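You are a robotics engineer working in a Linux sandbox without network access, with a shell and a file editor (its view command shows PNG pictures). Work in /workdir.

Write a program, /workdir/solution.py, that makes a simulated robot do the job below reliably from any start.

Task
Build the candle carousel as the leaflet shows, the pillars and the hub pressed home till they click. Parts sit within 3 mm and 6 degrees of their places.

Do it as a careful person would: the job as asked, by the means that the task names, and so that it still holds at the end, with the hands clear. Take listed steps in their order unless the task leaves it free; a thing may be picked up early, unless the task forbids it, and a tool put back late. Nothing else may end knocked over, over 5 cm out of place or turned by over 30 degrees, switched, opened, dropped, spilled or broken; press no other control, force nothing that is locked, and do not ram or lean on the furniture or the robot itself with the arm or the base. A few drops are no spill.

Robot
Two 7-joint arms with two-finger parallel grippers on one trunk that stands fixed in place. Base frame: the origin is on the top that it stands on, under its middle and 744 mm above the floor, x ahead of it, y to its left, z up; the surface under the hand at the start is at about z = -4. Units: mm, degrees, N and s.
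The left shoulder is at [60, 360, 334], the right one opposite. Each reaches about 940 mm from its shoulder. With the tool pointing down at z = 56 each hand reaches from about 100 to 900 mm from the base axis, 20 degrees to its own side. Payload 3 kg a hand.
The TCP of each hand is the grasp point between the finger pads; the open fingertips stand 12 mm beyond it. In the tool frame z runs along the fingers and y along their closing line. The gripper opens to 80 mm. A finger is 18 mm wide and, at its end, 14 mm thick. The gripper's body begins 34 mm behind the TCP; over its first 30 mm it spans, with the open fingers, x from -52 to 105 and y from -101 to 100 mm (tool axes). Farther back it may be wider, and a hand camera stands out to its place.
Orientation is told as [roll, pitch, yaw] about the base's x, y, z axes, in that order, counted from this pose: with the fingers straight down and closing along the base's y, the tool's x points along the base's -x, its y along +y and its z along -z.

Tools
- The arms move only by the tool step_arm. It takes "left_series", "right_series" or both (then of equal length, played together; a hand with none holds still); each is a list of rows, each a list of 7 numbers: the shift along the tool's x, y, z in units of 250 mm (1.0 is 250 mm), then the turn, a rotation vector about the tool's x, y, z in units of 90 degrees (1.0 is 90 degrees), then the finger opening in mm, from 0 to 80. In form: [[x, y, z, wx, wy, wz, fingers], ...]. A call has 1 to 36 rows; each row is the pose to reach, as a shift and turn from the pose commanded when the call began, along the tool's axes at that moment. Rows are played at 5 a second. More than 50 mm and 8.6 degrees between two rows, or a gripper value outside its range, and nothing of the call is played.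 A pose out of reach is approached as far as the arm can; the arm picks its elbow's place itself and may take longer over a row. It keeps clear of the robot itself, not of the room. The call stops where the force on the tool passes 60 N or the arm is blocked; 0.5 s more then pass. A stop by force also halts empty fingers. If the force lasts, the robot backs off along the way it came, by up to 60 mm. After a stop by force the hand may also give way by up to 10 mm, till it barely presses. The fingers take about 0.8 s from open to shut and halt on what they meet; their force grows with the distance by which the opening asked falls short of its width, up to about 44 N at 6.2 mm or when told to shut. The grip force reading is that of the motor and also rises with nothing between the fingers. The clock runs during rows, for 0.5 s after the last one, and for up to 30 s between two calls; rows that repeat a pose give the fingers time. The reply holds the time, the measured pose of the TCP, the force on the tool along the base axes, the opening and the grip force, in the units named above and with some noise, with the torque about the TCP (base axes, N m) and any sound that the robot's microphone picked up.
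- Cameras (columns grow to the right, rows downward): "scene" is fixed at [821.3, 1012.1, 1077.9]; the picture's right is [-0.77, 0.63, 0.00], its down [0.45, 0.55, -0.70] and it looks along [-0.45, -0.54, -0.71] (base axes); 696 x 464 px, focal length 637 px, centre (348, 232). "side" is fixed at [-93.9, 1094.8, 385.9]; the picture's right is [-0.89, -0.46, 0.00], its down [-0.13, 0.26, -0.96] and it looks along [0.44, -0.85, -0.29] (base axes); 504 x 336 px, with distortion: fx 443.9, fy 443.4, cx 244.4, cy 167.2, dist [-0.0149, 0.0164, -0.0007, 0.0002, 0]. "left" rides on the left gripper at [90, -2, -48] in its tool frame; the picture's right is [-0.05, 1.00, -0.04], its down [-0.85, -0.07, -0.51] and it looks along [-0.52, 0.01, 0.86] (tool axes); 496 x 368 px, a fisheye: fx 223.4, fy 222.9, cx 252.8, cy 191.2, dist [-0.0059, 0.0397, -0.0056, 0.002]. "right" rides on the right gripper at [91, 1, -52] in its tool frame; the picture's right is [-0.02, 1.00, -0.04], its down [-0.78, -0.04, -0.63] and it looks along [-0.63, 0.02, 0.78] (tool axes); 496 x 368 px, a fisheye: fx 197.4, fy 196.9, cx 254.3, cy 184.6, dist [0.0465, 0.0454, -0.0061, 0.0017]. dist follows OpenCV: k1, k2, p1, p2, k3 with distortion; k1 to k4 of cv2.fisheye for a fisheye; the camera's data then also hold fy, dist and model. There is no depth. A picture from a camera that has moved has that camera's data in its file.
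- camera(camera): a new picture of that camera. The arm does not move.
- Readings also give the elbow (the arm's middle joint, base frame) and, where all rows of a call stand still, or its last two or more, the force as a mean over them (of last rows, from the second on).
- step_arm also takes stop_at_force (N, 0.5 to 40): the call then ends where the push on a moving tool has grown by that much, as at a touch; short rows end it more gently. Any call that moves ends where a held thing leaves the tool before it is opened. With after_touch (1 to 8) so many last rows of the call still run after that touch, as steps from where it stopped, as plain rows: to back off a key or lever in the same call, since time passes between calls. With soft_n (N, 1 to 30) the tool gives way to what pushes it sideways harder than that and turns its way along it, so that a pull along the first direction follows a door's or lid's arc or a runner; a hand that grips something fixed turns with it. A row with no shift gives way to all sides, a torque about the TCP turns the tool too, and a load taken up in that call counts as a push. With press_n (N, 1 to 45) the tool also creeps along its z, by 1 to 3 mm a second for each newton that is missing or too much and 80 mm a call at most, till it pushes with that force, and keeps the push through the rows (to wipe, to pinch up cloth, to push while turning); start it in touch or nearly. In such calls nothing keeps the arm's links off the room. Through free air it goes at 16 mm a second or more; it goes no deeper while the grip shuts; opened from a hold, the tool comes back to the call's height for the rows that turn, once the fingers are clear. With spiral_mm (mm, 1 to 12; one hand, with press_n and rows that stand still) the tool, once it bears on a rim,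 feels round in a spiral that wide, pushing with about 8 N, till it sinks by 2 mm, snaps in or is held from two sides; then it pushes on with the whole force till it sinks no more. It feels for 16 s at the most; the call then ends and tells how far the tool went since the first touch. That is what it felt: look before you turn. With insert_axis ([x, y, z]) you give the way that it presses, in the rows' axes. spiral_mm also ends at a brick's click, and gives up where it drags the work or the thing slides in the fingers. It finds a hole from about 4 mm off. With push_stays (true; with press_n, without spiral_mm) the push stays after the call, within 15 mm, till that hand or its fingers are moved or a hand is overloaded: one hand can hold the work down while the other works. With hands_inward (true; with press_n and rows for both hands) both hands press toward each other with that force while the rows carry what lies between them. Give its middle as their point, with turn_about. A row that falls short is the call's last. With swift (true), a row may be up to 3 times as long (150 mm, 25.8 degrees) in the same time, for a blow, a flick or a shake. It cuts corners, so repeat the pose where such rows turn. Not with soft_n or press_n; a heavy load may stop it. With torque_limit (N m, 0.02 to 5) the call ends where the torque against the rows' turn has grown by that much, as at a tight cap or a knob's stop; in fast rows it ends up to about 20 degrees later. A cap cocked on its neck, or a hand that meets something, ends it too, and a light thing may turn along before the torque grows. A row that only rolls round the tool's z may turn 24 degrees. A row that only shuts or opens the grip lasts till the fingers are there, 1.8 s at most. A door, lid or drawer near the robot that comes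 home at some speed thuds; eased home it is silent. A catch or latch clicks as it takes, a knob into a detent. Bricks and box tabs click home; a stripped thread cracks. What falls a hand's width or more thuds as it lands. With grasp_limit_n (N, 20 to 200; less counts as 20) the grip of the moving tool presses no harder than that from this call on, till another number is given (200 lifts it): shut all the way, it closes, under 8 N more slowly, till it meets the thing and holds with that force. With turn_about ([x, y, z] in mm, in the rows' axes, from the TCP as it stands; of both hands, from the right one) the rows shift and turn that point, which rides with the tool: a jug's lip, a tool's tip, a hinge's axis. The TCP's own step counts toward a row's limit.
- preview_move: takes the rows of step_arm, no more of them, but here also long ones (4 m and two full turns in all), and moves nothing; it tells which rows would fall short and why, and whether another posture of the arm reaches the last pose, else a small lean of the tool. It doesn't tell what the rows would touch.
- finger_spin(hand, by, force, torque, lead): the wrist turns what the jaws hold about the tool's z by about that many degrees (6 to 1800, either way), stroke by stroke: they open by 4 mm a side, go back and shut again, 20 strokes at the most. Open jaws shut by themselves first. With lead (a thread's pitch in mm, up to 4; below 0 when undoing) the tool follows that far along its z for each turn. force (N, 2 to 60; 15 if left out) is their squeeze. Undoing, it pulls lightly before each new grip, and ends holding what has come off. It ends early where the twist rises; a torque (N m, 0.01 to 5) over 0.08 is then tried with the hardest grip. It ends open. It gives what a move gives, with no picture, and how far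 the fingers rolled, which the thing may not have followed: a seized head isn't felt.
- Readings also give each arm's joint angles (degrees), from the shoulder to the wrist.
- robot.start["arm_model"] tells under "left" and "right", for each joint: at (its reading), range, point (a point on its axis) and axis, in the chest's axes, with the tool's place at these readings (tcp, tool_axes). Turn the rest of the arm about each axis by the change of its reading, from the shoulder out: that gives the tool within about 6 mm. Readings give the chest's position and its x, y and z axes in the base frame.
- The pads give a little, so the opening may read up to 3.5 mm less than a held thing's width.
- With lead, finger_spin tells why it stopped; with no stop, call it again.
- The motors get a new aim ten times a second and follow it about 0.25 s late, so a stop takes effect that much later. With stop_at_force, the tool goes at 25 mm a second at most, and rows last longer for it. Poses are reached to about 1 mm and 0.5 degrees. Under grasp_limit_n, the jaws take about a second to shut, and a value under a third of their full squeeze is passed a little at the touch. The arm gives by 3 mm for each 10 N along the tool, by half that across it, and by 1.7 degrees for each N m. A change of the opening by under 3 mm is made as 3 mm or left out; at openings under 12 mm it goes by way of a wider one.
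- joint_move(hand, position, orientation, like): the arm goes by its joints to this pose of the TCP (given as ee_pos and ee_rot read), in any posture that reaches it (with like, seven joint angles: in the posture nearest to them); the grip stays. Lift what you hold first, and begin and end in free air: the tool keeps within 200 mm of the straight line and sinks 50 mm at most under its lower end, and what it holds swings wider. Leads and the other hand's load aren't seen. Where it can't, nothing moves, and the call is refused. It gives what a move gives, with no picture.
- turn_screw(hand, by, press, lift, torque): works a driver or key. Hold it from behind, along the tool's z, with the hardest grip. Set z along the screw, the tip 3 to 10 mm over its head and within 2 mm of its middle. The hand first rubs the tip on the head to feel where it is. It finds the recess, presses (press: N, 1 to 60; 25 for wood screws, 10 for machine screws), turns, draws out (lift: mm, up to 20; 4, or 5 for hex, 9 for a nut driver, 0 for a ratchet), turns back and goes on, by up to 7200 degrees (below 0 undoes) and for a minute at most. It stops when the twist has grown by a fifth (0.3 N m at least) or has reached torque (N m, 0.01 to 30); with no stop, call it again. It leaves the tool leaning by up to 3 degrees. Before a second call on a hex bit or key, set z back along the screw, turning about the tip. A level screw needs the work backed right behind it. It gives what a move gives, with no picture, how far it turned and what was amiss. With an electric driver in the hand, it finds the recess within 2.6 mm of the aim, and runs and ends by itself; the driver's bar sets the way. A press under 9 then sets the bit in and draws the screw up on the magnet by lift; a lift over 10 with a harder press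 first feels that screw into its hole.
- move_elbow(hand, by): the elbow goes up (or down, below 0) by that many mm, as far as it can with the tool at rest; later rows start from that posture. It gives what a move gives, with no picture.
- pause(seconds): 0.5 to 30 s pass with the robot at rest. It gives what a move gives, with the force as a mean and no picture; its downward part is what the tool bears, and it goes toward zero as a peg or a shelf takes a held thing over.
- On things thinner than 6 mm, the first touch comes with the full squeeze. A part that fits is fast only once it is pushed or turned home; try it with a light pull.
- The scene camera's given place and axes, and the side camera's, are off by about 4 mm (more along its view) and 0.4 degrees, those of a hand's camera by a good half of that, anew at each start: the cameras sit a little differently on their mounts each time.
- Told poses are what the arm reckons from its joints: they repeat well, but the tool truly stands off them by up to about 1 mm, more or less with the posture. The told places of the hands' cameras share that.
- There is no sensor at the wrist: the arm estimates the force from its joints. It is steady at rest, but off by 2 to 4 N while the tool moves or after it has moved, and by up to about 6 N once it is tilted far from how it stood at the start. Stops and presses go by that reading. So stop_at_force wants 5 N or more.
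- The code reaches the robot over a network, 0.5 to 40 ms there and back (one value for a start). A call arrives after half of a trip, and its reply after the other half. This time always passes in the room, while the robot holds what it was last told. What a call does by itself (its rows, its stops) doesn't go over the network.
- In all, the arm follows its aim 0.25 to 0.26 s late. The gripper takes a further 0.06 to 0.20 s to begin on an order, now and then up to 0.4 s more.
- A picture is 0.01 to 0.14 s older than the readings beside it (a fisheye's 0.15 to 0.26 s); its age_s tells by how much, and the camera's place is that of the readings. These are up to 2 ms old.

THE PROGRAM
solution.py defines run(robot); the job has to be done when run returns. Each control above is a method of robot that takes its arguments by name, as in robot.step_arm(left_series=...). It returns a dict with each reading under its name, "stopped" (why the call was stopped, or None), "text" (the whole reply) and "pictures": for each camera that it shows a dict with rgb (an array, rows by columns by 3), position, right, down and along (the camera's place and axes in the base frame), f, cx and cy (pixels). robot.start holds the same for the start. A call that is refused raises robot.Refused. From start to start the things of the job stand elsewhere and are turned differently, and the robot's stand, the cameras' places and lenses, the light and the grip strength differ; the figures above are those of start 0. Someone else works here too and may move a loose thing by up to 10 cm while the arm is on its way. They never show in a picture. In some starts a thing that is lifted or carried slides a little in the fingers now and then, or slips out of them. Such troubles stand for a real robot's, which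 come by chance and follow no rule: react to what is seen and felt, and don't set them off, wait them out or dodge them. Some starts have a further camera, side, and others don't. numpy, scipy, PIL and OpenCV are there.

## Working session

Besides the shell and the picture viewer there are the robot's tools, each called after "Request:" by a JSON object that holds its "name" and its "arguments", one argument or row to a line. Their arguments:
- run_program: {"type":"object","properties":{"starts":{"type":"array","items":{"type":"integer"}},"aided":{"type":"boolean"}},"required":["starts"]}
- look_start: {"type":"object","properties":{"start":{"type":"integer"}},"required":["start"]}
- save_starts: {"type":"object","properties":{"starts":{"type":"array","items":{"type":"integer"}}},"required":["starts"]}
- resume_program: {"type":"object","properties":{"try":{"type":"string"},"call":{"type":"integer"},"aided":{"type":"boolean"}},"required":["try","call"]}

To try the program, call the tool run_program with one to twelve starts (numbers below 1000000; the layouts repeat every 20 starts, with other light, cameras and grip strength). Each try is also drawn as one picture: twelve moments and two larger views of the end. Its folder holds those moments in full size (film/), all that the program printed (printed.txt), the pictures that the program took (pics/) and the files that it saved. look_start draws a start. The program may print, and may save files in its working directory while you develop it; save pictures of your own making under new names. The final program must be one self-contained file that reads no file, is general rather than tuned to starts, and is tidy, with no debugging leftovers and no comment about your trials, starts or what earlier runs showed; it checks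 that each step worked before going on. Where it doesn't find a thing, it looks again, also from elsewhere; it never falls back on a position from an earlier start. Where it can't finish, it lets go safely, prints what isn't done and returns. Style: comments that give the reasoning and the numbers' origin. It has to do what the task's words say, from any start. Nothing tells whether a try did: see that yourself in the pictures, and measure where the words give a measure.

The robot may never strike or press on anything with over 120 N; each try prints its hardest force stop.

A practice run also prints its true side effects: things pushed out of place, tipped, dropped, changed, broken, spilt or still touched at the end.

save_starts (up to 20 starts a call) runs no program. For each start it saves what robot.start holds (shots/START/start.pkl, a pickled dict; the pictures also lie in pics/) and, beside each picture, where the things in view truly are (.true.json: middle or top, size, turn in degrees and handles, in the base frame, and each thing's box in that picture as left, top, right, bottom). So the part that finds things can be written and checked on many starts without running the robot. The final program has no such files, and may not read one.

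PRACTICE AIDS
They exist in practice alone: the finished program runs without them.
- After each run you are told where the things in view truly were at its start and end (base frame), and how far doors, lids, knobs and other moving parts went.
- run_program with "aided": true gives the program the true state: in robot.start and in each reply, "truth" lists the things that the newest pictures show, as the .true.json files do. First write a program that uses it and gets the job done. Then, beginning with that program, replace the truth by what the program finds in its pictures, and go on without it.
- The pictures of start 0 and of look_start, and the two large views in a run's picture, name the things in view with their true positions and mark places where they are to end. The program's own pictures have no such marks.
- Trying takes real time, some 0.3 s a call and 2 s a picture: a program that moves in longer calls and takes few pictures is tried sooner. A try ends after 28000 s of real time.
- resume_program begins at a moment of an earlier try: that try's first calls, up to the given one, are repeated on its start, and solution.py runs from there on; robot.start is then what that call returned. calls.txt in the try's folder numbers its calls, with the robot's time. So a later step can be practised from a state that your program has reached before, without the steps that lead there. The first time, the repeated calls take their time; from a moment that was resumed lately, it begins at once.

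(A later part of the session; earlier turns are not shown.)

```bash
cd /workdir && cat src/h_arm.py
```

```text
# ---------------------------------------------------------------------------
# An arm: its readings, its clearance from things, and moves that keep that clearance
# ---------------------------------------------------------------------------
CAMERA_POST = np.array([(20, 0, 40, 65), (-20, 0, 200, 45), (-60, 0, 360, 45)], float)  # between the shoulders
BERTH = 50  # the robot lets its arms come no closer to each other
WRIST_BERTH = 270  # nor a wrist to the other shoulder
TRAVEL_GAP = 22  # kept from everything on the way, where the path is known less well than at its ends


class Arm:
    def __init__(self, robot, name, world):
        self.robot, self.name, self.world = robot, name, world
        self.side = 1 if name == "left" else -1
        self.other = None
        self.rest = pose((240, 690 * self.side, 470), tool_axes(60 * self.side))  # out of the other arm's way
        start = robot.start
        chest = pose(start["chest position"], np.array(start["chest axes"], float).T)
        self.chain = Chain(start["arm_model"][name], chest)
        self.read(start)
        self.opening, self.heard = 80.0, set()
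        self.known_width = 0.0  # the opening when the held part was last seen
        self.camera = Camera(start["pictures"][name], self.pose)
        self.barred = np.zeros((0, 4))  # balls round the points to which the robot found no way
        self._hands = {}

    def read(self, reply):
        axes = Rotation.from_euler("xyz", reply[self.name + "_ee_rot"], degrees=True).as_matrix()
        self.pose = pose(reply[self.name + "_ee_pos"], axes @ FINGERS_DOWN)
        self.joints = vec(*reply[self.name + "_joint angles"])
        self.force = vec(*reply[self.name + "_wrist_force"])
        self.width = reply[self.name + "_gripper_width"]

    def call(self, control, **arguments):
        try:
            reply = getattr(self.robot, control)(**arguments)
        except self.robot.Refused as refusal:
            raise Refused(f"{control} was refused: {refusal}") from None
        self.read(reply)
        self.other.read(reply)
        self.heard |= set(re.findall("[a-z]+", str(reply.get("heard", ""))))
        holder = self.other if self.other.held else self
        thing = holder.held
        # The thinnest part, the spindle, reads 3.5 to 6 mm, and the fingers may shut on it when another part leaves.
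        if thing and holder.width < (8 if thing.kind in THREADED else 2):
            thing.attach(None)
            thing.lost, thing.staged = True, False
            holder.grip(holder.known_width + 4)
            raise Slipped(f"the {thing.kind} left the fingers")
        return reply

    @property
    def held(self):
        return next((thing for thing in self.world.things if thing.parent is self), None)

    @property
    def has_slid(self):
        return self.held and abs(self.width - self.known_width) > 1

    def look(self):
        self.call("pause", seconds=0.5)  # a picture is up to 0.26 s older than its readings
        view = View(self.camera, self.robot.camera(camera=self.name)["pictures"][self.name], self.width)
        view.load = self.riders(self.pose)[1:] + [(finger_shape(self.other.width), self.other.pose)]
        return view

    def line(self, path, speed=150.0, dwell=0, **options):
        """Moves straight to a pose, or through a list of them, at speed (mm/s), then stands for dwell rows."""
        stops = [np.eye(4), *(inverse(self.pose) @ np.reshape(path, (-1, 4, 4)))]
        rows = []
        for A, B in zip(stops, stops[1:]):
            count = max(5 * norm((B - A)[:3, 3]) / speed, norm(turn_of(A[:3, :3].T @ B[:3, :3])) / 8)
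            count = int(np.clip(np.ceil(count), 1, (36 - dwell) // (len(stops) - 1)))
            poses = [between(A, B, (k + 1) / count) for k in range(count)]
            rows += [np.r_[T[:3, 3] / 250, turn_of(T[:3, :3]) / 90, self.opening].tolist() for T in poses]
        return self.call("step_arm", **{self.name + "_series": rows + rows[-1:] * dwell}, **options)

    def move(self, path, speed=150.0):
        """A move through free air."""
        self.expect_arrival(self.line(path, speed), np.reshape(path, (-1, 4, 4))[-1])

    def expect_arrival(self, reply, goal):
        if reply["stopped"] or norm((goal - self.pose)[:3, 3]) > 6:
            self.call("pause", seconds=1)  # emptied fingers need this long to show it
            if not self.has_slid:
                raise Failed(f"the {self.name} arm stopped: {reply['stopped'] or 'out of reach'}")
        if self.has_slid:
            raise Changed(f"the {self.held.kind} slid in the fingers")

    def feel(self, goal, speed=25.0, force=7):
        """A slow straight move that ends at a touch; tells by how many mm it fell short.

        The force reading is off by up to 4 N in motion, so a touch counts only if it comes again in its place.
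        """
        for _ in range(4):
            before = self.pose
            if not self.line(goal, speed, stop_at_force=force)["stopped"] or norm((self.pose - before)[:3, 3]) < 1.5:
                break
        return norm((goal - self.pose)[:3, 3])

    def settle(self, goal, carried=np.eye(4)):
        """Brings a frame that rides on the tool to goal, mending what the joints' friction leaves over."""
        free = self.force
        self.move(goal @ inverse(carried), 100)
        for _ in range(3):
            miss = goal[:3, 3] - (self.pose @ carried)[:3, 3]
            if (norm(miss[:2]) < 0.25 and abs(miss[2]) < 0.6) or norm(self.force - free) > 9:
                break
            self.move(shifted(self.pose, miss))

    def grip(self, opening):
        opening = float(np.clip(opening, 0, 80))
        if opening != self.opening:
            self.opening = opening
            self.line(self.pose, dwell=1)

    def hand(self, opening):
        key = round(opening), *self.camera.mount[:3, 3].round()
        if key not in self._hands:
            self._hands[key] = hand_shape(key[0], vec(*key[1:]))
        return self._hands[key]

    def links(self, joints):
        """Balls that cover the forearm and the wrist."""
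        tool, points, axes = self.chain.forward(joints)
        elbow, wrist, cheek = points[3], points[4], points[4] - 75 * axes[5]
        balls = [(*elbow, 85), (*wrist, 75), (*cheek, 62), (*apply(tool, (0, 0, -215)), 62)]
        return np.array(balls + [(*(elbow + share * (cheek - elbow)), 70) for share in (0.25, 0.5, 0.75)])

    def fixtures(self, without=()):
        """Balls that cover the things, the post and the shoulders."""
        columns = [(*arm.chain.shoulder[:2], z, radius + berth) for arm, berth in ((self, 0), (self.other, BERTH))
                   for z, radius in ((30, 85), (110, 75), (190, 75), (arm.chain.shoulder[2], 100))]
        return np.vstack([self.world.obstacles(without), CAMERA_POST, columns])

    def surroundings(self):
        """Balls that cover all that this arm must keep off: the fixtures and the other arm."""
        hand = apply(self.other.pose, self.other.hand(80).skin[::6])
        other = np.vstack([self.other.links(self.other.joints), np.c_[hand, np.zeros(len(hand))]])
        load = self.other.held.skin if self.other.held else np.zeros((0, 3))
        return np.vstack([self.fixtures(), self.barred, other + (0, 0, 0, BERTH), np.c_[load, np.zeros(len(load))]])

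    def gap(self, shape, T, balls):
        """How far a shape at T stays from the balls, up to 30 mm."""
        near = balls[norm(balls[:, :3] - apply(T, shape.middle)) - balls[:, 3] < shape.radius + 30]
        centres, big = apply(inverse(T), near[:, :3]), near[:, 3] > 30
        distance = shape.distance(centres)
        if big.any():  # that bound is too low so far from the shape
            distance[big] = cdist(centres[big], shape.skin).min(1)
        return (distance - near[:, 3]).min(initial=30)

    def link_gap(self, joints, balls):
        links = self.links(joints)
        gaps = (cdist(links[:, :3], balls[:, :3]) - balls[:, 3]).min(1)
        return min((np.minimum(gaps, links[:, 2] - self.world.table) - links[:, 3]).min(),
                   norm(links[1, :3] - self.other.chain.shoulder) - WRIST_BERTH)

    def riders(self, tool):
        return [(self.hand(self.width), tool)] + ([(self.held.shape, tool @ self.held.local)] if self.held else [])

    def room(self, tool, balls):
        """How far the hand and what it holds stay from the balls and above what isn't known."""
        return min(min(self.gap(shape, T, balls), apply(T, shape.skin)[:, 2].min() - self.world.floor)
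                   for shape, T in self.riders(tool))

    def rooms(self, tool, balls):
        """How far they stay from the things, and from the robot, whose balls are the big ones."""
        return vec(*(min(self.gap(shape, T, balls[(balls[:, 3] > 30) == big]) for shape, T in self.riders(tool))
                     for big in (False, True)))

    def is_clear(self, joints, balls):
        return self.room(self.chain.forward(joints)[0], balls) > TRAVEL_GAP and self.link_gap(joints, balls) > 5

    def can_step(self, goal):
        """Whether a short straight move to goal is free and within reach."""
        joints, balls = self.chain.solve(goal, self.joints), self.surroundings()
        return (self.chain.is_easy(joints) and self.link_gap(joints, balls) > 5
                and all(self.room(between(self.pose, goal, share), balls) > 8 for share in (0.25, 0.5, 0.75, 1)))

    def ways_up(self, joints, balls):
        """Yields the ways from this posture up into clear air, as (tool poses, last posture).

        Close to a shoulder they bend away from it: it bulges, and the elbow can't fold all the way.
        """
        path = [self.chain.forward(joints)[0]]
        outward = unit(min(((path[0][:3, 3] - arm.chain.shoulder) * (1, 1, 0) for arm in (self, self.other)), key=norm))
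        room = self.rooms(path[0], balls)
        for _ in range(10):
            if self.is_clear(joints, balls):
                yield path, joints
            for out, needed in ((0, room - 4), (15, room), (35, room)):
                T = shifted(path[-1], 40 * UP + out * outward)
                higher = self.chain.solve(T, joints)
                if (self.chain.is_easy(higher) and self.link_gap(higher, balls) > min(0, self.link_gap(joints, balls))
                        and all((self.rooms(between(path[-1], T, share), balls) > np.minimum(8, needed)).all()
                                for share in ((0.33, 0.67, 1) if out else (1,)))):
                    break
            else:
                return
            path, joints = [*path, T], higher

    def route(self, start, posture):
        """The lowest way between postures: (path up, postures before and after crossing over, path down), or None."""
        balls = self.surroundings()
        pairs = product(self.ways_up(start, balls), self.ways_up(posture, balls))
        for (up, first), (down, last) in sorted(pairs, key=lambda pair: np.hypot(len(pair[0][0]), len(pair[1][0]))):
            shares = np.linspace(0, 1, 3 + int(np.abs((last - first) * (2, 2, 2, 2, 1, 1, 0.5)).max() / 4))
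            if all(self.is_clear(first + share * (last - first), balls) for share in [*shares[3::4], *shares]):
                return up[1:], first, last, down[-2::-1]
        return None

    def climb(self):
        """Where no way up is left in this posture, the robot may find one with its elbow; tells whether it rose."""
        balls, start = self.surroundings(), self.pose
        needed = np.minimum(3, self.rooms(start, balls) - 4)
        for _ in range(8):
            higher = shifted(self.pose, 40 * UP)
            if any(self.ways_up(self.joints, balls)) or (self.rooms(higher, balls) < needed).any():
                break
            self.move(higher, 100)
        return self.pose[2, 3] > start[2, 3] + 10

    def travel(self, posture, route=None):
        """Rises as far as needed, crosses over by the joints and comes down to the posture."""
        route = route or self.route(self.joints, posture) or (self.climb() and self.route(self.joints, posture))
        if not route:
            # A detour with the hand high up and far out, where it has room to turn.
            via = (self.joints + posture) / 2
            via[1:6] = -10, 0, 100, 0, 90
            first, route = self.route(self.joints, via), self.route(via, posture)
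            if not (first and route):
                raise Failed(f"the {self.name} arm has no free way")
            self.travel(via, first)
        up, first, last, down = route
        if up:
            self.move(up, 210)
            if np.abs(self.joints - first).max() > 25:  # the robot has put its elbow elsewhere
                return self.travel(posture)
        # Short legs keep the robot's own path close to the one that was checked.
        first = self.joints
        legs = 1 + int(np.abs((last - first) * (1, 1, 1, 1, 1, 1, 0.5)).max() / 80)
        for leg in range(1, legs + 1):
            self.swing(first + (last - first) * leg / legs)
        self.barred = self.barred[:0]
        if down:
            self.move(down)

    def swing(self, joints):
        T = self.chain.forward(joints)[0]
        angles = Rotation.from_matrix(T[:3, :3] @ FINGERS_DOWN).as_euler("xyz", degrees=True)
        try:
            reply = self.call("joint_move", hand=self.name, position=T[:3, 3].tolist(),
                              orientation=angles.tolist(), like=joints.tolist())
        except Refused:
            self.barred = np.vstack([self.barred, (*T[:3, 3], 40)])
            raise
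        self.expect_arrival(reply, T)

    @property
    def is_parked(self):
        return norm(self.rest[:3, 3] - self.pose[:3, 3]) < 30

    def park(self):
        if not self.is_parked:
            self.travel(self.chain.postures(self.rest)[0])

    def viewpoint(self, eye, yaw, tilt):
        """The tool's pose that brings the camera to eye."""
        axes = tool_axes(yaw, tilt)
        return pose(eye - axes @ self.camera.mount[:3, 3], axes)

    def look_from(self, choices):
        """A view from the first of these tool poses that can be reached, else None."""
        balls = self.surroundings()
        for goal in choices:
            for posture in self.chain.postures(goal)[:1] if self.room(goal, balls) > TRAVEL_GAP else []:
                route = self.is_clear(posture, balls) and self.route(self.joints, posture)
                if route:
                    self.travel(posture, route)
                    return self.look()
        return None

    def look_past(self, distance):
        """Views from both sides of where the hand stands, past what it holds."""
        here, views = self.pose, []
        ahead = bearing(here[:3, 1]) - 90
        for side in (-1, 1):
            choices = (shifted(here, polar(distance, ahead + side * angle, up)) for up in (0, 15) for angle in (60, 90, 30))
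            aside = next(filter(self.can_step, choices), None)
            if aside is not None:
                self.move(aside)
                views.append(self.look())
                self.move(here)
        return views

    def look_around(self, point, distance=260.0, sides=(-50, 50), slant=0):
        """Views of a point from above, or by slant degrees lower, one from each side of the line from the shoulder."""
        heading, views = bearing(point - self.chain.shoulder), []
        for side in sides:
            # Along this ray of the tool's frame the camera looks well past the fingers.
            ray = unit(vec(-0.4, 0, 1))
            turns = [(heading + share * side, tilt - slant) for share, tilt in ((1, 0), (1.7, 0), (1, 15), (0.5, 40))]
            views.append(self.look_from(self.viewpoint(point - far * (tool_axes(yaw, tilt) @ ray), yaw, tilt)
                                        for far in distance + vec(0, 70, 150, 250) for yaw, tilt in turns))
        return [view for view in views if view]
```

```bash
cd /workdir && cat src/i_plan.py src/j_survey.py
```

```text
# ---------------------------------------------------------------------------
# Planning one part's move: which part, which seat, which arm, and from which side
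# ---------------------------------------------------------------------------
class Seat:
    """A place on another thing. The part goes in over its last depth mm and fits again after period degrees."""

    def __init__(self, kind, owner, local, depth, period):
        self.kind, self.owner, self.local, self.depth, self.period = kind, owner, local, depth, period

    @property
    def pose(self):
        return self.owner.pose @ self.local

    def height_of(self, thing):
        return (inverse(self.pose) @ thing.pose)[2, 3]


# point: lies between the pads. width: of the part there. opening: on the way to it.
# tilts: of the hand against the part's axis, the best first. turns: about that axis. rolls: of the closing line toward it.
Grip = namedtuple("Grip", "point width opening tilts turns rolls", defaults=(range(0, 360, 6), (0,)))
STEEP = (0, 10, -10, 17, 24, -20, 32, 40, 48)
LEANING = (20, 25, 15, 30, 36, 42, 50, -20, -30, 8, -10, 0)  # the wrist leans away from the spindle
VANE_BLOCK = (18.5, 0, 34)
# Each kind's grips, the best first; the higher ones keep the gripper's body over close neighbours.
GRIPS = {
    # Tall parts are held as far down as that body, 34 mm behind the TCP, allows.
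    "spindle": [Grip((0, 0, 192), 6, 28, STEEP)],
    "pillar": [Grip((0, 0, 148), 16, 36, STEEP, range(0, 360, 12))],
    "disc": [Grip((0, 0, 34), 17, 32, STEEP), Grip((0, 0, 39), 17, 32, STEEP)],
    "toadstool": [Grip((0, 0, 41), 28, 44, LEANING), Grip((0, 0, 45), 28, 38, LEANING)],
    "bell": [Grip((0, 0, 39), 20, 40, LEANING), Grip((0, 0, 44), 19, 32, LEANING)],
    # At the rims of its tiers; its slopes would squeeze it out.
    "tree": [Grip((0, 0, 33.5), 22.8, 40, LEANING), Grip((0, 0, 49), 15.8, 30, LEANING)],
    "candle": [Grip((0, 0, z), 14, 30, LEANING, range(0, 360, 12)) for z in (56, 66)],
    "crown": [Grip((0, 0, 22), 28, 44, STEEP)],
    "hub": [Grip((0, 0, 34), 58, 76, STEEP, range(0, 360, 15)), Grip((0, 0, 42), 58, 70, STEEP)],
    "vane": [Grip(VANE_BLOCK, 12, 28, STEEP, (0, 180))],
}
# On its way down the spindle the disc is held from the side: below 65 degrees the spindle meets the camera.
SIDE_GRIP = Grip((0, 0, 28), 17, 28, (71,))
# A part that has fallen over is taken by its foot, which leaves the usual grip free for the other hand.
UPENDED = [sign * tilt for tilt in (*range(100, 181, 10), *range(90, 39, -10)) for sign in (1, -1)]
FOOT_GRIPS = {
    **dict.fromkeys(SPOTS, [Grip((0, 0, 3.5), 22, 42, UPENDED)]),
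    "spindle": [Grip((0, 0, z), 6, 24, UPENDED) for z in (60, 100, 140)],
    "pillar": [Grip((0, 0, z), 16.5, 34, UPENDED) for z in (95, 60)],
    "candle": [Grip((0, 0, z), 14, 30, UPENDED) for z in (22, 8)],
    "crown": [Grip(polar(50, angle, 4.5), 14.6, 32, UPENDED, (angle, angle + 180)) for angle in (90, 210, 330)],
    "hub": [Grip((0, 0, 1), 17, 34, UPENDED)],
    "vane": [Grip((0, 0, z), 8, 24, UPENDED, (90, 270)) for z in (5, 2)],
    "disc": [],
}
RACK_GRIP = Grip((0, 0, 27), 22, 46, (0,))
HAND_GAP = 130  # from this far apart one hand goes straight to the other
EASY_REACH = 300  # nearer to its shoulder a hand comes down to the table only with a tilt of 20 degrees or more


class Stand:
    """The hand at one end of a move: at grasp in the frame of its subject, which is a thing or a seat."""

    def __init__(self, arm, subject, grasp, opening, rise, balls):
        self.arm, self.subject, self.grasp, self.rise, self.balls = arm, subject, grasp, rise, balls
        self.tool, self.cost, hand = subject.pose @ grasp, np.inf, arm.hand(opening)
        loose = isinstance(subject, Thing) and subject.parent is None
        if loose:  # a part that lies flat is taken with the very tips, which just clear its ground
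            sunk = subject.skin[:, 2].min() + 1 - apply(self.tool, hand.skin)[:, 2].min()
            if sunk > 13:
                return
            self.tool = shifted(self.tool, UP * max(sunk, 0))
            self.grasp = inverse(subject.pose) @ self.tool
        wrist = apply(self.tool, (0, 0, -215)) - arm.chain.shoulder
        if norm(wrist[:2]) > 200 and norm(wrist) < 800:
            body = apply(self.tool, hand.skin[hand.skin[:, 2] < -30])
            clutter = arm.world.table + (RACK_TOP if loose else RIM_TOP)
            gap = min(arm.gap(hand, self.tool, balls), body[:, 2].min() - clutter)
            # The pictures place things to 2 mm; from 14 mm on, more room is worth nothing.
            if gap > 2:
                self.cost = max(14 - gap, 0) ** 2 / 6 + max(norm(wrist) - 620, 0) / 15
                self.cost += abs(wrap(bearing(self.tool[:3, 1]) - 90 - bearing(wrist))) / 120  # the wrist's roll
                self.cost += 10 * sum(np.abs((self.tool - T) / (1, 1, 1, 50)).max() < 0.4 for T in arm.world.failures)

    @cached_property
    def posture(self):
        """The joints rise mm above this stand, if the arm can come straight down from there; else None.

        Near the shoulder, or in the other hand, a part can be reached only along the tilted fingers.
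        """
        arm, back = self.arm, -self.tool[:3, 2]
        ways = [UP, back / back[2]] if isinstance(self.subject, Thing) and back[2] > 0.6 else [UP]
        if self.subject is arm.other.held:
            ways = [back]
        for way, joints in product(ways, arm.chain.postures(self.tool)):
            for lift in np.linspace(0, self.rise, 3 + int(self.rise / 80)):
                T = shifted(self.tool, way * lift)
                joints = arm.chain.solve(T, joints)
                if not arm.chain.is_easy(joints) or arm.link_gap(joints, self.balls) < 8:
                    break
                if way is not UP and arm.gap(arm.hand(40), T, self.balls) < 2:
                    break
            else:
                if any(arm.ways_up(joints, self.balls)):
                    return joints
        return None

    def confirm(self, tool):
        """The clearances hold only near the pose for which they were worked out."""
        change = inverse(self.tool) @ tool
        if norm(change[:3, 3]) > 12 or norm(turn_of(change[:3, :3])) > 10:
            raise Changed("a close look calls for another plan")

    @property
    def strain(self):
        """What the posture adds to the cost: a swung or folded elbow, a twisted or straight wrist leave few ways out."""
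        if self.posture is None:
            return np.inf
        _, _, swing, fold, twist, bend, _ = self.posture
        return np.maximum((abs(swing) - 15, fold - 160, abs(twist) - 50, 10 - bend), 0) @ (0.2, 0.3, 0.1, 0.3)


Move = namedtuple("Move", "cost pick place grip")
NO_MOVE = Move(np.inf, None, None, None)


def cheapest(moves, best):
    """The cheapest of these moves and the best one so far; postures take long to find, so they come last."""
    for move in sorted(moves, key=lambda move: move.cost):
        cost = move.cost
        for end in filter(None, (move.pick, move.place)):
            cost += end.strain if cost < best.cost else 0
        if cost < best.cost:
            best = move._replace(cost=cost)
    return best


def grasp_of(grip, scale, turned, tilt, roll=0):
    return pose(vec(*grip.point) * scale, turn(UP * turned) @ turn((roll, 0, 0)) @ tool_axes(0, tilt))


def plan_picks(world, arm, things, grip, grasps):
    """Yields (key, stand) for the grasps, on each of the things, at which the open hand has room."""
    shape, giver, hand = things[0].shape, arm.other, arm.hand(grip.opening)
    for thing in things:
        in_rack = thing.kind == "vane" and not world.is_fallen("vane", thing.pose)  # its grip ends just above that
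        balls = arm.fixtures([thing] + world.all("tray") * in_rack)
        for key, grasp in grasps.items():
            rise = HAND_GAP if giver.held else max(thing.skin[:, 2].max() - (thing.pose @ grasp)[2, 3] + 35, 50)
            stand = Stand(arm, thing, grasp, grip.opening, rise, balls)
            if stand.cost < np.inf:
                room = shape.clearance(hand, stand.grasp)
                for opening in (giver.width, giver.width + 10) if giver.held else ():
                    room = min(room, 0.5 * giver.hand(opening).clearance(hand, thing.local @ grasp) - 0.5)
                stand.cost += 2 * max(3 - room, 0)
                if room > 0.5:
                    yield key, stand


def plan_move(world, arms, things, seats, grips):
    """The cheapest move of one of the things to one of the seats; a part that is held already has no pick."""
    holder, grip, best = next((arm for arm in arms if arm.held), None), grips[0], NO_MOVE
    # The part will have left its old place, and the side grip is made to pass the spindle.
    passed = things + (world.all("spindle") if grip is SIDE_GRIP else [])
    for rank, tilt in enumerate(grip.tilts[:1] if holder else grip.tilts):
        for arm in [holder] if holder else sorted(arms, key=lambda arm: arm.is_parked):
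            reluctance = 2 * rank + arm.is_parked
            if reluctance >= best.cost:
                continue
            if holder:  # a vane fits only one way round
                turns = [0] if arm.held.kind == "vane" else grip.turns
                grasps = {turned: upright((0, 0, 0), turned) @ inverse(arm.held.local) for turned in turns}
                picks = [(0, None, 0)]
            else:
                grasps = {turned: grasp_of(grip, world.scale, turned, tilt) for turned in grip.turns}
                picks = [(turned, stand, stand.cost) for turned, stand in plan_picks(world, arm, things, grip, grasps)
                         if reluctance + stand.cost < best.cost]
            balls, opening, moves = arm.fixtures(passed), (arm.width if holder else grip.width) + 7, []
            for seat, turned in product(seats, grasps):
                fitting = [(pick, cost) for azimuth, pick, cost in picks if (azimuth - turned) % seat.period == 0]
                if fitting:
                    place = Stand(arm, seat, grasps[turned], opening, seat.depth + 25, balls)
                    moves += [Move(reluctance + cost + place.cost, pick, place, grip) for pick, cost in fitting]
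            best = cheapest(moves, best)
    return best if best.place or holder or len(grips) < 2 else plan_move(world, arms, things, seats, grips[1:])


def ground_grasps(grip, scale, lying):
    """The wide gripper gets down to a lying part only from above and with its closing line about level."""
    grasps = {key: grasp_of(grip, scale, *key) for key in product(grip.turns, grip.tilts, grip.rolls)}
    return {key: T for key, T in grasps.items() if abs((lying @ T)[2, 1]) < 0.15 < -(lying @ T)[2, 2]}


def plan_rescue(world, arms, thing):
    """A pick of a fallen part by its foot; else, to move it to where there is room, by its middle or its ends."""
    grips, height, best = FOOT_GRIPS[thing.kind], 2 * thing.shape.middle[2] / world.scale, NO_MOVE
    stopgaps = [grip._replace(tilts=[*STEEP, *UPENDED]) for grip in GRIPS[thing.kind]]
    if thing.kind in SPOTS:
        stopgaps.append(Grip((0, 0, height / 2), height, height + 16, (0,), rolls=(90, -90, 80, -80, 100, -100)))
    for (rank, grip), arm in product(enumerate(grips + stopgaps), arms):
        reluctance = 40 * (rank >= len(grips))
        if reluctance < best.cost:
            picks = plan_picks(world, arm, [thing], grip, ground_grasps(grip, world.scale, thing.pose))
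            best = cheapest([Move(reluctance + stand.cost + grip.tilts.index(tilt) / 3, stand, None, grip)
                             for (_, tilt, _), stand in picks], best)
    return best


def plan_rest(world, arm, lying):
    """A move that sets the held part, as it was lying, on the bare table between the trays.

    Its pick is the one to follow, for which there has to be room too.
    """
    thing, base, balls, moves = arm.held, world.the("base"), arm.fixtures(), []
    lying = shifted(lying, -vec(*apply(lying, thing.shape.middle)[:2], apply(lying, thing.shape.skin)[:, 2].min()))
    grip = (FOOT_GRIPS[thing.kind] * int(lean_of(lying) > 45) + GRIPS[thing.kind])[0]
    again = min(ground_grasps(grip, world.scale, lying).values(), key=lambda T: (lying @ T)[2, 2],
                default=inverse(thing.local))
    for x, y, yaw in product(range(180, 601, 30), (-30, 0, 30), range(0, 360, 20)):
        seat = Seat(thing.kind, base, inverse(base.pose) @ upright((x, y, world.table), yaw) @ lying, 0, 360)
        if arm.gap(thing.shape, seat.pose, balls) > 15:
            place = Stand(arm, seat, inverse(thing.local), arm.width + 16, 50, balls)
            pick = Stand(arm, seat, again, grip.opening, 50, balls)
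            moves.append(Move(place.cost + pick.cost, pick, place, grip))
    return cheapest(moves, NO_MOVE)


def meeting_poses(arm):
    """Yields tool poses, over the carousel, at which the held part points to the other hand as far as the fingers do."""
    foot = -arm.held.local[:3, 2]
    facing, half = np.copysign(1, foot[0]), angle_between(foot, UP) / 2
    for more, swing in product((0, 20, -20), (0, 30, -30)):
        yield pose((400, 0, 400), tool_axes(swing - 90 * arm.side * facing, -facing * min(half + more, 85)))


def plan_tray_path(world, arm, vanes):
    """Two poses through which the tray can be slid so that these vanes are far enough from the shoulder, or None."""
    tray, shoulder = world.the("tray"), arm.chain.shoulder
    balls = world.obstacles([tray, *world.on_tray()])
    balls = balls[balls[:, 2] < world.table + 40]
    balls[:, 2] = world.table + 2
    grips = apply(inverse(tray.pose), [apply(vane.pose, VANE_BLOCK) for vane in vanes])

    def moved(x, y, yaw):
        return shifted(tray.pose @ upright((0, 0, 0), yaw), (x, y, 0))

    def gaps(T):
        """To each ball, and to the plate under the arm, which ends 100 mm ahead of the shoulder."""
        return np.r_[tray.shape.distance(apply(inverse(T), balls[:, :3])) - balls[:, 3],
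                     apply(T, tray.shape.skin)[:, 0].min() - shoulder[0] - 100]

    needed = np.minimum(gaps(tray.pose) - 2, 15)
    # The table reaches over 200 mm beyond the tray's far and outer sides. A degree of turn counts like 4 mm.
    goals = sorted(grid(range(0, 201, 20), range(-160, 21, 20), (0, 15, 30)), key=lambda goal: norm(goal * (1, 1, 4)))
    for distance, goal in product((EASY_REACH + 20, EASY_REACH - 10, EASY_REACH - 40), goals[1:]):
        if norm((apply(moved(*goal), grips) - shoulder)[:, :2]).min() > distance:
            for corner in goal * [(0.5, 0.5, 0.5), (0.4, 1, 0.5), (0.2, 1, 0), (0, 1, 0)]:
                way = [*np.linspace(goal, corner, 6), *np.linspace(corner, 0, 6)]
                if all((gaps(moved(*point)) > needed).all() for point in way):
                    return [moved(*corner), moved(*goal)]
    return None


def plan_tray_grip(world, arm, path):
    """The best stand at an empty hole of the rack from which the hand can follow the tray's path."""
    tray, stands = world.the("tray"), []
    balls, beyond = arm.fixtures([tray]), arm.fixtures([tray, *world.on_tray()])
    for x, yaw in product((125, 75, 25, -25), (0, 180)):
        grasp = pose((vec(x, 0, 0) + RACK_GRIP.point) * world.scale, tool_axes(yaw))
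        stand = Stand(arm, tray, grasp, RACK_GRIP.opening, 50, balls)
        if stand.cost + stand.strain < np.inf:
            if all(arm.chain.is_easy(arm.chain.solve(T @ grasp, stand.posture))
                   and arm.gap(arm.hand(RACK_GRIP.opening), T @ grasp, beyond) > 15 for T in path):
                stands.append(stand)
    if not stands:
        raise Failed("the hand can't take the tray")
    return min(stands, key=lambda stand: stand.cost + stand.strain)


# ---------------------------------------------------------------------------
# Keeping the picture of the table true: the first survey, and the search for what has moved
# ---------------------------------------------------------------------------
class Lookout:
    def __init__(self, world, arms):
        self.world, self.arms = world, arms

    def sweep(self, arm, x=350, height=365):
        """Views of this arm's half of the table; tilted by 30 degrees, its camera looks straight down."""
        arm.other.park()
        views = [arm.look_from(arm.viewpoint(vec(x + ahead, y * arm.side, height + up), 0, tilt)
                               for up in (0, 60, 160) for ahead, tilt in ((0, 30), (50, 30), (0, 15)))
                 for y in (540, 370, 200, 30)]
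        return [view for view in views if view]

    def survey(self):
        """Finds every thing, the table's height, the parts' scale and the cameras' true places."""
        world, views = self.world, []
        # The arm that stands farther out has the freer way.
        for arm in sorted(self.arms, key=lambda arm: -arm.side * arm.pose[1, 3]):
            arm.park()
        for arm in self.arms:
            own = self.sweep(arm)
            arm.camera.gains = np.median([white_balance(view.rgb) for view in own], axis=0)
            for view in own:
                view.balance()
            find_pads(arm.camera, own)
            views += own
        for x, least in ((250, 0.68), (480, 0.62), (None, SEEN)):  # doubtful finds wait for more views
            if (world.all("base") or self.find_base(views)) and world.add_missing(views, least=least):
                break
            if x:
                views += [view for arm in self.arms[::-1] for view in self.sweep(arm, x)]
        for kind, count in COUNTS.items():
            if len(world.all(kind)) < count:
                raise Missing(f"only {len(world.all(kind))} of {count} were found: {kind}")
        world.surveyed = True
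        for arm, size_doubt in zip(self.arms[::-1], (0.02, 0.001)):
            self.calibrate_camera(arm, size_doubt)
        for thing in world.things:
            seen = world.sight_loose(thing.kind, views, thing.pose, [thing])
            if thing.kind != "base" and seen.agreement > SEEN:
                thing.pose = seen.pose

    def find_base(self, views):
        """The sizes vary by some percent, so several are tried."""
        world = self.world
        for scale in (0.96, 0.93, 0.99, 0.90, 1.02):
            world.resize(scale)
            if world.add_missing(views, ["base"]):
                base = world.the("base")
                for arm in self.arms:
                    own = nearest([view for view in views if view.camera is arm.camera], base.middle)
                    self.adopt(*calibrate(arm.camera, own, base.shape, base.pose, 0.03))
                return True
        return False

    def adopt(self, base_pose, size):
        self.world.the("base").pose = base_pose
        self.world.table = base_pose[2, 3]
        self.world.resize(self.world.scale * size)

    def calibrate_camera(self, arm, size_doubt):
        """Close views of the bare base, from both sides and with the fingers at several openings."""
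        world, base = self.world, self.world.the("base")
        arm.other.park()
        for _ in range(3):
            heading, views = bearing(base.middle - arm.chain.shoulder), []
            for yaw, tilt, height, opening in ((-90, 0, 104, 80), (0, 40, 134, 50), (0, 0, 84, 20), (90, 0, 104, 80)):
                arm.grip(opening)
                view = arm.look_from(pose(base.pose[:3, 3] + polar(15, heading + yaw + swing, height + up),
                                          tool_axes(heading + yaw + swing, tilt + more))
                                     for up in (0, 40, 90, 160) for more in (0, 20, -20) for swing in (0, 25, -25))
                if view and self.follow_moves(arm, view):
                    break
                views += [view] if view else []
            else:
                for _ in range(2):
                    self.adopt(*calibrate(arm.camera, views, base.shape, base.pose, size_doubt, world.solids([base])))
                return
        raise Failed("the base does not stay in its place")

    def follow_moves(self, arm, view):
        """Finds again whatever the view shows to have left its place; tells whether the arm went to look."""
        gone = [thing for thing in self.world.things if self.world.is_gone(thing, view)]
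        for thing in gone:
            print(f"the {thing.kind} is not where it was")
            thing.lost = True
        self.find_lost(arm)
        return bool(gone)

    def watch(self, arm):
        """A view in which all things are where they were."""
        view = arm.look()
        if self.follow_moves(arm, view):
            raise Changed("something was moved")
        return view

    def find_lost(self, arm):
        """Seeks each lost thing under its last place, from more and more sides, and then all over the table."""
        for thing in [thing for thing in self.world.things if thing.lost]:
            views, last = [], vec(*thing.middle[:2], self.world.table + 20)
            arm.other.park()
            for sides, span, least in (((-50, 50), 150, 0.72), ((0, 100), 250, 0.68)):
                views += arm.look_around(last, sides=sides)
                if views and self.locate(thing, views, last, span, least):
                    break
            else:
                for x, least in ((350, 0.65), (230, 0.6), (480, SEEN)):
                    views += self.sweep(arm.other, x) + self.sweep(arm, x)
                    if self.locate(thing, views, *TABLE, least):
                        break
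                else:
                    raise Missing(f"the {thing.kind} was not found again")

    def locate(self, thing, views, centre, span, least):
        """Tells whether the views show the lost thing, standing or fallen, with at least this agreement."""
        world = self.world
        seen = likeliest([world.sight_loose(thing.kind, views, thing.pose), *world.search(thing.kind, views, centre, span)])
        if thing.kind not in FLAT and seen.agreement < 0.8:
            seen = likeliest([seen, *world.search(thing.kind, views, centre, span, fallen=True)])
        if seen.agreement > least:
            T = seen.pose
            if thing.kind == "base":  # of the turns that look alike, the nearest keeps the mounted parts right
                T = T @ upright((0, 0, 0), -120 * round((bearing(T[:3, 0]) - bearing(thing.pose[:3, 0])) / 120))
                T[2, 3] = world.table
            thing.doubts += norm(T[:3, 3] - thing.pose[:3, 3]) < 5
            thing.pose, thing.lost = T, False
        return not thing.lost
```

```bash
cd /workdir && cat src/e_parts.py; cat dev/x_tree.py; cat dev/hooks.py; cat dev/build.py
```

```text
# The parts, measured in close pictures and brought to a base of 200 mm. Each has its origin in the
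# middle of its foot. One factor, found from the base at each start, scales them all.
PILLAR_RING, CANDLE_RING, PEG_RING, VANE_RING = 74.0, 80.0, 35.0, 20.0
SPOTS = {"toadstool": ("red", 30), "bell": ("yellow", 150), "tree": ("green", 270)}
SHEET = pose((0, 0, 8), turn((0, 32.5, 0)))  # the leaflet leans back


def base_solids():
    solids = turned("wood", [(100, 14.8), (100, 17), (94.4, 22.5)]) + rod("brass", 8.8, 22.5, 46)
    for k in range(3):
        cup = polar(CANDLE_RING, 30 + 120 * k)
        solids += rod("red", 11.3, 22.5, 40, polar(PILLAR_RING, 90 + 120 * k))
        solids += rod("brass", 15.3, 22.5, 23.5, cup) + rod("brass", 10.4, 22.5, 38, cup)
    return solids


def disc_solids():
    solids = rod("white", 52, 0, 6.8) + rod("red", 8.6, 6.8, 34.5)
    for paint, angle in SPOTS.values():
        at = polar(PEG_RING, angle)
        solids += rod(paint, 12.1, 6.8, 7, at) + rod("brass", 2.5, 6.8, 16.5, at)
    return solids


def crown_solids():
    solids = rod("red", 13.9, 0, 21)
    for angle in (90, 210, 330):
        solids += rod("red", 11.2, 0, 9, polar(PILLAR_RING, angle))
        solids += box("red", (0, PILLAR_RING), (-7.3, 7.3), (0.2, 8.7), upright((0, 0, 0), angle))
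    return solids


def hub_solids():
    solids = rod("brass", 8.6, 0, 16) + turned("wood", [(24.7, 16), (29.1, 20.7), (29.1, 39.2)])
    for angle in range(0, 360, 60):
        solids += box("dark", (-4.6, 4.6), (-4.6, 4.6), (39.2, 39.3), upright(polar(VANE_RING, angle), angle))
    return solids


def vane_solids():
    """The blade points along x and is pitched about it."""
    blade = [(x, side * y, z) for x, y in ((32, 9.2), (86.2, 19.7), (90.7, 18), (93.8, 13.5))
             for side in (-1, 1) for z in (-1, 1)]
    return (box("wood", (-4, 4), (-4, 4), (0, 17.5)) + box("wood", (-5, 34.8), (-6, 6), (17.5, 31))
            + hull("orange", apply(pose((0, 0, 24.6), turn((30.4, 0, 0))), blade)))


def leaflet_solids():
    """An A3 sheet on its stand, with its boldest drawings as ellipses."""
    solids = box("white", (0, 5), (-207, 207), (0, 297), SHEET)
    angles = np.radians(np.arange(0, 360, 45))
    for y, z, wide, high in ((152, 211, 47, 28), (-119, 44, 35, 35), (29, 23, 23, 14), (-146, 136, 13, 12)):
        solids += hull("print", apply(SHEET, [(x, y + wide * np.cos(a), z + high * np.sin(a))
                                              for a in angles for x in (-0.1, 0)]))
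    return solids


def tray_solids():
    """The right tray. Its origin is under the middle of the vanes' rack, which runs along x."""
    solids = box("tray", (-156, 156), (-116, 165), (0, 5)) + box("brown", (-136.5, 136.5), (-11, 11), (5, 31.5))
    for xs, ys in (((-156, -152), (-116, 165)), ((152, 156), (-116, 165)),
                   ((-156, 156), (-116, -112)), ((-156, 156), (161, 165))):
        solids += box("tray", xs, ys, (0, 14.7))
    return solids


COLLAR = rod("brass", 7, 26.8, 30)
FOOT = rod("wood", 11, 0, 14)
SOLIDS = {
    "leaflet": leaflet_solids(),
    "tray": tray_solids(),
    "block": box("brown", (-10, 10), (-10, 10), (0, 24)) + COLLAR,  # the spindle stands in it
    "base": base_solids(),
    "spindle": turned("steel", [(1.3, 0), (3, 2.5), (3, 202), (2.2, 202), (2.2, 213), (0.8, 215)]) + COLLAR,
    "disc": disc_solids(),
    "bell": FOOT + turned("yellow", [(14.1, 13.5), (10.2, 25), (9.4, 34), (8.4, 38.5), (5, 45), (2.8, 45), (2.8, 50)]),
    "toadstool": FOOT + turned("white", [(7.4, 14), (6, 31)]) + turned("red", [(7, 31), (14, 33), (13.3, 39.7)])
    + turned("white", [(13.3, 39.7), (12, 42.2)]) + turned("red", [(12, 42.2), (6.7, 48)]),
    "tree": FOOT + turned("green", [(13.9, 13.7), (7, 29), (11.4, 29), (5.7, 44.5), (7.9, 44.5), (1.3, 62)]),
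    "candle": turned("red", [(5.9, 0), (6.9, 1.5), (7, 66), (3.7, 72.2)]),
    "pillar": turned("wood", [(4.8, 0), (4.8, 16), (8.9, 16), (9, 26.6), (7.1, 32.5), (8.9, 37.6), (7.7, 45.7),
                              (8.6, 94.4), (7.5, 151), (8.9, 154.6), (8.9, 166.4)]) + rod("brass", 2.8, 166.4, 178),
    "crown": crown_solids(),
    "hub": hub_solids(),
    "vane": vane_solids(),
}


def finger_shape(opening):
    """The fingers and the gripper's body as its camera sees them."""
    solids = hull("white", [(sx * x, sy * 103, z) for sx in (-1, 1) for sy in (-1, 1)
                            for x, z in ((16, -34), (21, -45), (22, -100))])
    for side in (-1, 1):
        def section(x, ys, z):
            return [(sx * x, side * (opening / 2 + y), z) for sx in (-1, 1) for y in ys]
        for paint, ys in (("dark", (0, 9.45)), ("white", (9.45, 14.5))):
            solids += hull(paint, section(8.65, ys, -5.85) + section(8.65, ys, 9) + section(6.65, ys, 11))
        solids += hull("white", section(8.65, (9.45, 14.5), -5.85) + section(10.5, (18, 26), -25))
        solids += hull("white", section(10.5, (8, 26), -24) + section(10.5, (8, 26), -36))
    return Shape(solids)


def hand_shape(opening, lens):
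    """All that rides on the tool, for clearances; lens is the camera's place in the tool's frame."""
    solids = hull("white", [(sx * x, sy * y, z) for sx in (-1, 1) for sy in (-1, 1)
                            for x, y, z in ((16, 102, -34), (21, 104, -45), (23, 104, -92), (20, 95, -102))])
    for side in (-1, 1):
        def section(x, ys, z):
            return [(sx * x, side * (opening / 2 + y), z) for sx in (-1, 1) for y in ys]
        solids += hull("white", section(9, (0, 14.5), -6) + section(9, (0, 14.5), 10) + section(7, (0, 14.5), 12))
        solids += hull("white", section(9, (6, 14.5), -6) + section(10.5, (6, 26), -25) + section(10.5, (6, 26), -34))
    solids += box("dark", (-52, -20), (-20, 20), (-90, -45))  # a box on the gripper's back
    solids += hull("dark", [lens + (x, y, z) for x, z in ((-16, -5), (4, 8), (25, -16), (5, -32)) for y in (-14, 14)])
    solids += hull("dark", [end + (0, y, z) for end in (vec(25, 0, -94), lens + (-6, 0, -19))
                            for y in (-6, 6) for z in (-6, 6)])  # the camera's stalk
    solids += rod("white", 33, -112, -90) + rod("white", 46, -190, -112)  # flange and wrist
    solids += box("dark", (40, 88), (-18, 18), (-150, -116), upright((0, 0, 0), -135))  # the wrist's handle
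    return Shape(solids)
def real_run(robot):
    b=Builder(robot); w=b.world; th=w.the('tree')
    seats=next(filter(None,map(b.open_seats,STEPS))); m=b.next_pick(seats); st=m.pick; arm=b.arm=st.arm
    arm.other.park(); arm.grip(40); arm.travel(st.posture); views=[arm.look()]; b.sight(th,views)
    az=bearing(st.grasp[:3,1])-90
    for z,tilt,lim in ((33.5,15,200),(33.5,15,20),(31,15,200),(31,15,20),(35.5,15,20),(33.5,25,200),(33.5,25,20),(47,15,200),(47,15,20),(49,15,20),(49,15,200),(33.5,15,200)):
        g=grasp_of(m.grip._replace(point=(0,0,z)),w.scale,az,tilt)
        arm.move(th.pose@g,40); views=views[:1]+[arm.look()]; b.sight(th,views); arm.settle(th.pose@g); T=arm.pose
        arm.opening=0; r=arm.line(arm.pose,dwell=1,grasp_limit_n=lim); ws=[arm.width,r[arm.name+'_gripper_force']]
        arm.line(shifted(arm.pose,UP*3),50); ws.append(arm.width); arm.line(shifted(arm.pose,UP*3),50); ws.append(arm.width)
        arm.call('pause',seconds=2); ws.append(arm.width); arm.look(); D('!!',z,tilt,lim,ws,TR(th))
        arm.feel(T); arm.grip(40)


# ======================= DEV HOOKS =======================
import pickle, sys, time, traceback, base64, zlib, io, os, builtins
np.set_printoptions(suppress=True, precision=2, linewidth=200)
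class Rec:
    def __init__(s, robot, n0=0):
        s.r=robot; s.start=robot.start; s.Refused=robot.Refused; s.log=[('start',None,robot.start)]; s.n=n0; s.clock=0; s.truth=robot.start.get('truth')
    def __getattr__(s, name):
        def f(**k):
            s.n+=1
            try: o=getattr(s.r,name)(**k)
            except s.Refused as e: s.log.append((name,k,str(e))); raise
            if name!='camera': o={a:b for a,b in o.items() if a not in('pictures','truth')}
            else: s.truth=o.get('truth'); o['pictures'][k['camera']]['n']=s.n
            s.clock=o.get('clock',s.clock); s.log.append((name,k,o))
            extra=[l for l in o['text'].split('\n') if l.startswith('heard')]
            if o.get('stopped') or extra: D('>>',name,o.get('stopped'),extra)
            return o
        return f
REC=None; SNAPS={}; SIGHTS=[]
def D(*a): builtins.print(f'[{REC.n} {REC.clock:.0f}s]',*a)
def print(*a): D('!!',*a)
def P(T): return f'{T[:3,3].round(1)} lean {lean_of(T):.1f} yaw {bearing(T[:3,0]):.1f}'
def wrapm(cls,name):
    def deco(f):
        old=getattr(cls,name); setattr(cls,name,lambda s,*a,**k:f(old,s,*a,**k))
    return deco
TN={'carousel base':'base','spindle':'spindle','carousel disc':'disc','fir tree':'tree','toadstool':'toadstool','wooden bell':'bell','three-armed crown':'crown','vane':'vane','small red candle':'candle'}
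def TR(thing):
    c=[t for t in REC.truth or [] if TN.get(t['name'])==thing.kind]
    if not c: return ''
    t=min(c,key=lambda t:norm(vec(*t['centre'])-thing.middle)); return f"| true mid-mine {(vec(*t['centre'])-thing.middle).round(1)} foot {t['foot_top_z'][0]} tilt {t['tilt']} yaw {t['yaw']}"
@wrapm(View,'__init__')
def _(old,s,camera,picture,opening): old(s,camera,picture,opening); s.n=picture.get('n')
@wrapm(Sighting,'__init__')
def _(old,s,members,views,guess,*a,**k):
    old(s,members,views,guess,*a,**k); s.views=views; Sighting.last=s
def keep(tag,S):
    if os.environ.get('REPLAY'): SIGHTS.append((REC.n,tag,S))
@wrapm(Builder,'sight')
def _(old,s,thing,views,*a,**k):
    T=thing.pose; S=None
    try: S=old(s,thing,views,*a,**k); return S
    finally:
        S=S or Sighting.last; keep(thing.kind,S)
        D('  sight',thing.kind,f'agr {S.agreement:.2f} n {S.count} d',(S.pose-T)[:3,3].round(1),'rot',turn_of(S.pose[:3,:3]@T[:3,:3].T).round(1),('in seat '+P(inverse(thing.seat.pose)@S.pose)) if thing.seat else '',TR(thing))
@wrapm(Builder,'sits_right')
def _(old,s,thing,views,*a,**k):
    ok,S=old(s,thing,views,*a,**k); keep(thing.kind,S)
    D('  check' if ok else '!! check',thing.kind,f'agr {S.agreement:.2f} n {S.count}','in seat '+P(inverse(thing.seat.pose)@S.pose),TR(thing)); return ok,S
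@wrapm(Builder,'sight_held')
def _(old,s,view,*a,**k):
    arm=s.arm; th=arm.held; T=th.local; S=None
    try: S=old(s,view,*a,**k); return S
    finally:
        S=S or Sighting.last; keep('held '+th.kind,S); L=inverse(view.tool)@S.pose; M=L@inverse(T)
        D('  held' if len(S.views)<2 else '!! side',th.kind,f'agr {S.agreement:.2f} n {S.count} tcp',M[:3,3].round(1),'rot',turn_of(M[:3,:3]).round(1),'foot',(L-T)[:3,3].round(1),'w',arm.width,TR(th))
@wrapm(Arm,'feel')
def _(old,s,goal,*a,**k):
    F=s.force; r=old(s,goal,*a,**k); D('  feel','miss',(s.pose-goal)[:3,3].round(1),'dF',(s.force-F).round(1)); return r
for nm in ('pick','place'):
    @wrapm(Builder,nm)
    def _(old,s,stand,grip,nm=nm):
        a=stand.arm; D(nm.upper(),(a.held or stand.subject).kind,a.name,stand.tool[:3,3].round(),f'yaw {wrap(bearing(stand.tool[:3,1])-90):.0f} tilt {np.degrees(np.arcsin(stand.tool[2,0])):.0f} cost {stand.cost:.1f} q',stand.posture.round(),f'cpu {time.process_time():.0f}')
        r=old(s,stand,grip)
        if nm=='pick': D('  width',a.width,'exp',round(grip.width*s.world.scale,1))
        return r
@wrapm(Builder,'press')
def _(old,s,arm,*a):
    z=arm.pose[2,3]; n=len(REC.log); T=arm.pose
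    try: return old(s,arm,*a)
    finally: D('  press',[(round(float(o[arm.name+'_ee_pos'][2]-z),1),round(o[arm.name+'_wrist_force'][2])) for _,_,o in REC.log[n-1:] if arm.name+'_ee_pos' in o],(arm.pose-T)[:3,3].round(1),arm.force)
@wrapm(Lookout,'adopt')
def _(old,s,T,size):
    old(s,T,size); D('  adopt',P(T),'scale',round(s.world.scale,4),[(inverse(a.camera.told)@a.camera.mount)[:3,3].round(1) for a in s.arms],TR(s.world.the('base')))
@wrapm(World,'search')
def _(old,s,kind,*a,**k):
    t=time.process_time(); r=old(s,kind,*a,**k); D('  search',kind,k,[(P(S.pose),round(float(S.agreement),2)) if s.surveyed else S.pose[:3,3].round().tolist() for S in r],f'{time.process_time()-t:.1f}s'); return r
class Pk(pickle.Pickler):
    def persistent_id(s,o):
        if isinstance(o,Rec): return 'REC'
        if isinstance(o,type) and globals().get(o.__name__) is o and o.__module__==Thing.__module__: return o.__name__
class Un(pickle.Unpickler):
    def persistent_load(s,k):
        if k=='Source': Source.__new__.__defaults__=(None,)
        return globals()[k]
def snap(b):
    for a in b.arms: a._hands.clear()
    f=io.BytesIO(); Pk(f).dump(b); return zlib.compress(f.getvalue())
class Stop(BaseException): pass
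@wrapm(Builder,'slide_tray')
def _(old,s,path,back):
    SNAPS[REC.n]=snap(s); D('SLIDE',P(s.world.the('tray').pose),[(T-s.world.the('tray').pose)[:2,3].round() for T in path]); return old(s,path,back)
@wrapm(Builder,'free_vanes')
def _(old,s,seats):
    SNAPS[REC.n]=snap(s)
    if seats[0].kind==STOP_AT: raise Stop()
    return old(s,seats)
@wrapm(Builder,'__init__')
def _(old,s,robot):
    global BUILDER
    BUILDER=s
    if not RESUME: return old(s,robot)
    s.__dict__=Un(io.BytesIO(zlib.decompress(base64.b64decode(RESUME[1])))).load().__dict__; Lookout.survey=lambda s:None
    upgrade(s)
def upgrade(s):
    w=s.world
    for o,d in [(s,dict(tray_way_back=None)),(w,dict(failures=[]))]+[(a,dict(known_width=a.width,barred=np.zeros((0,4)))) for a in s.arms]+[(t.shape,dict(scale=1)) for t in w.things]:
        for k,v in d.items(): o.__dict__.setdefault(k,v)
    w.resize(w.scale)
    if s.source:
        for g in [SIDE_GRIP,*sum(FOOT_GRIPS.values(),[])]:
            if repr(g)==repr(s.source.grip): s.source=s.source._replace(grip=g)
    if not w.all('tray'):
        v=min((t for t in w.all('vane') if t.parent is None),key=lambda t:t.pose[0,3]); yaw=bearing(v.pose[:3,0])+90
        w.things.append(Thing('tray',w.shapes['tray'],upright(vec(*v.pose[:2,3],w.table)+polar(125*w.scale,yaw),yaw)))
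real_run=run
def run(robot):
    global REC
    REC=Rec(robot,RESUME[0] if RESUME else 0)
    try: real_run(REC); D('RETURNED')
    except Stop: D('STOPPED')
    except Exception: builtins.print(traceback.format_exc()[-1200:])
    if not os.environ.get('REPLAY'):
        pickle.dump(REC.log,open('log.pkl','wb')); pickle.dump(SNAPS,open('snaps.pkl','wb')); builtins.print(' '*3000)
"build.py [final] [stop=kind] [resume=run:call]"
import sys,glob,pickle,base64
o=dict(a.split('=') if '=' in a else (a,1) for a in sys.argv[1:])
src='\n\n\n'.join(open(f).read().strip('\n') for f in sorted(glob.glob('/workdir/src/*.py')))+'\n'
if 'final' not in o:
    R=None
    if 'resume' in o:
        r,n=o['resume'].split(':'); R=(int(n),base64.b64encode(pickle.load(open(f'/workdir/runs/{r}/snaps.pkl','rb'))[int(n)]).decode())
    src+=open('/workdir/dev/hooks.py').read()+f"STOP_AT={o.get('stop')!r}\nRESUME={R!r}\n"
    if 'extra' in o: src+=open(o['extra']).read()
compile(src,'s','exec'); open(o.get('out','/workdir/solution.py'),'w').write(src); print(len(src.split('\n')),'lines')
```

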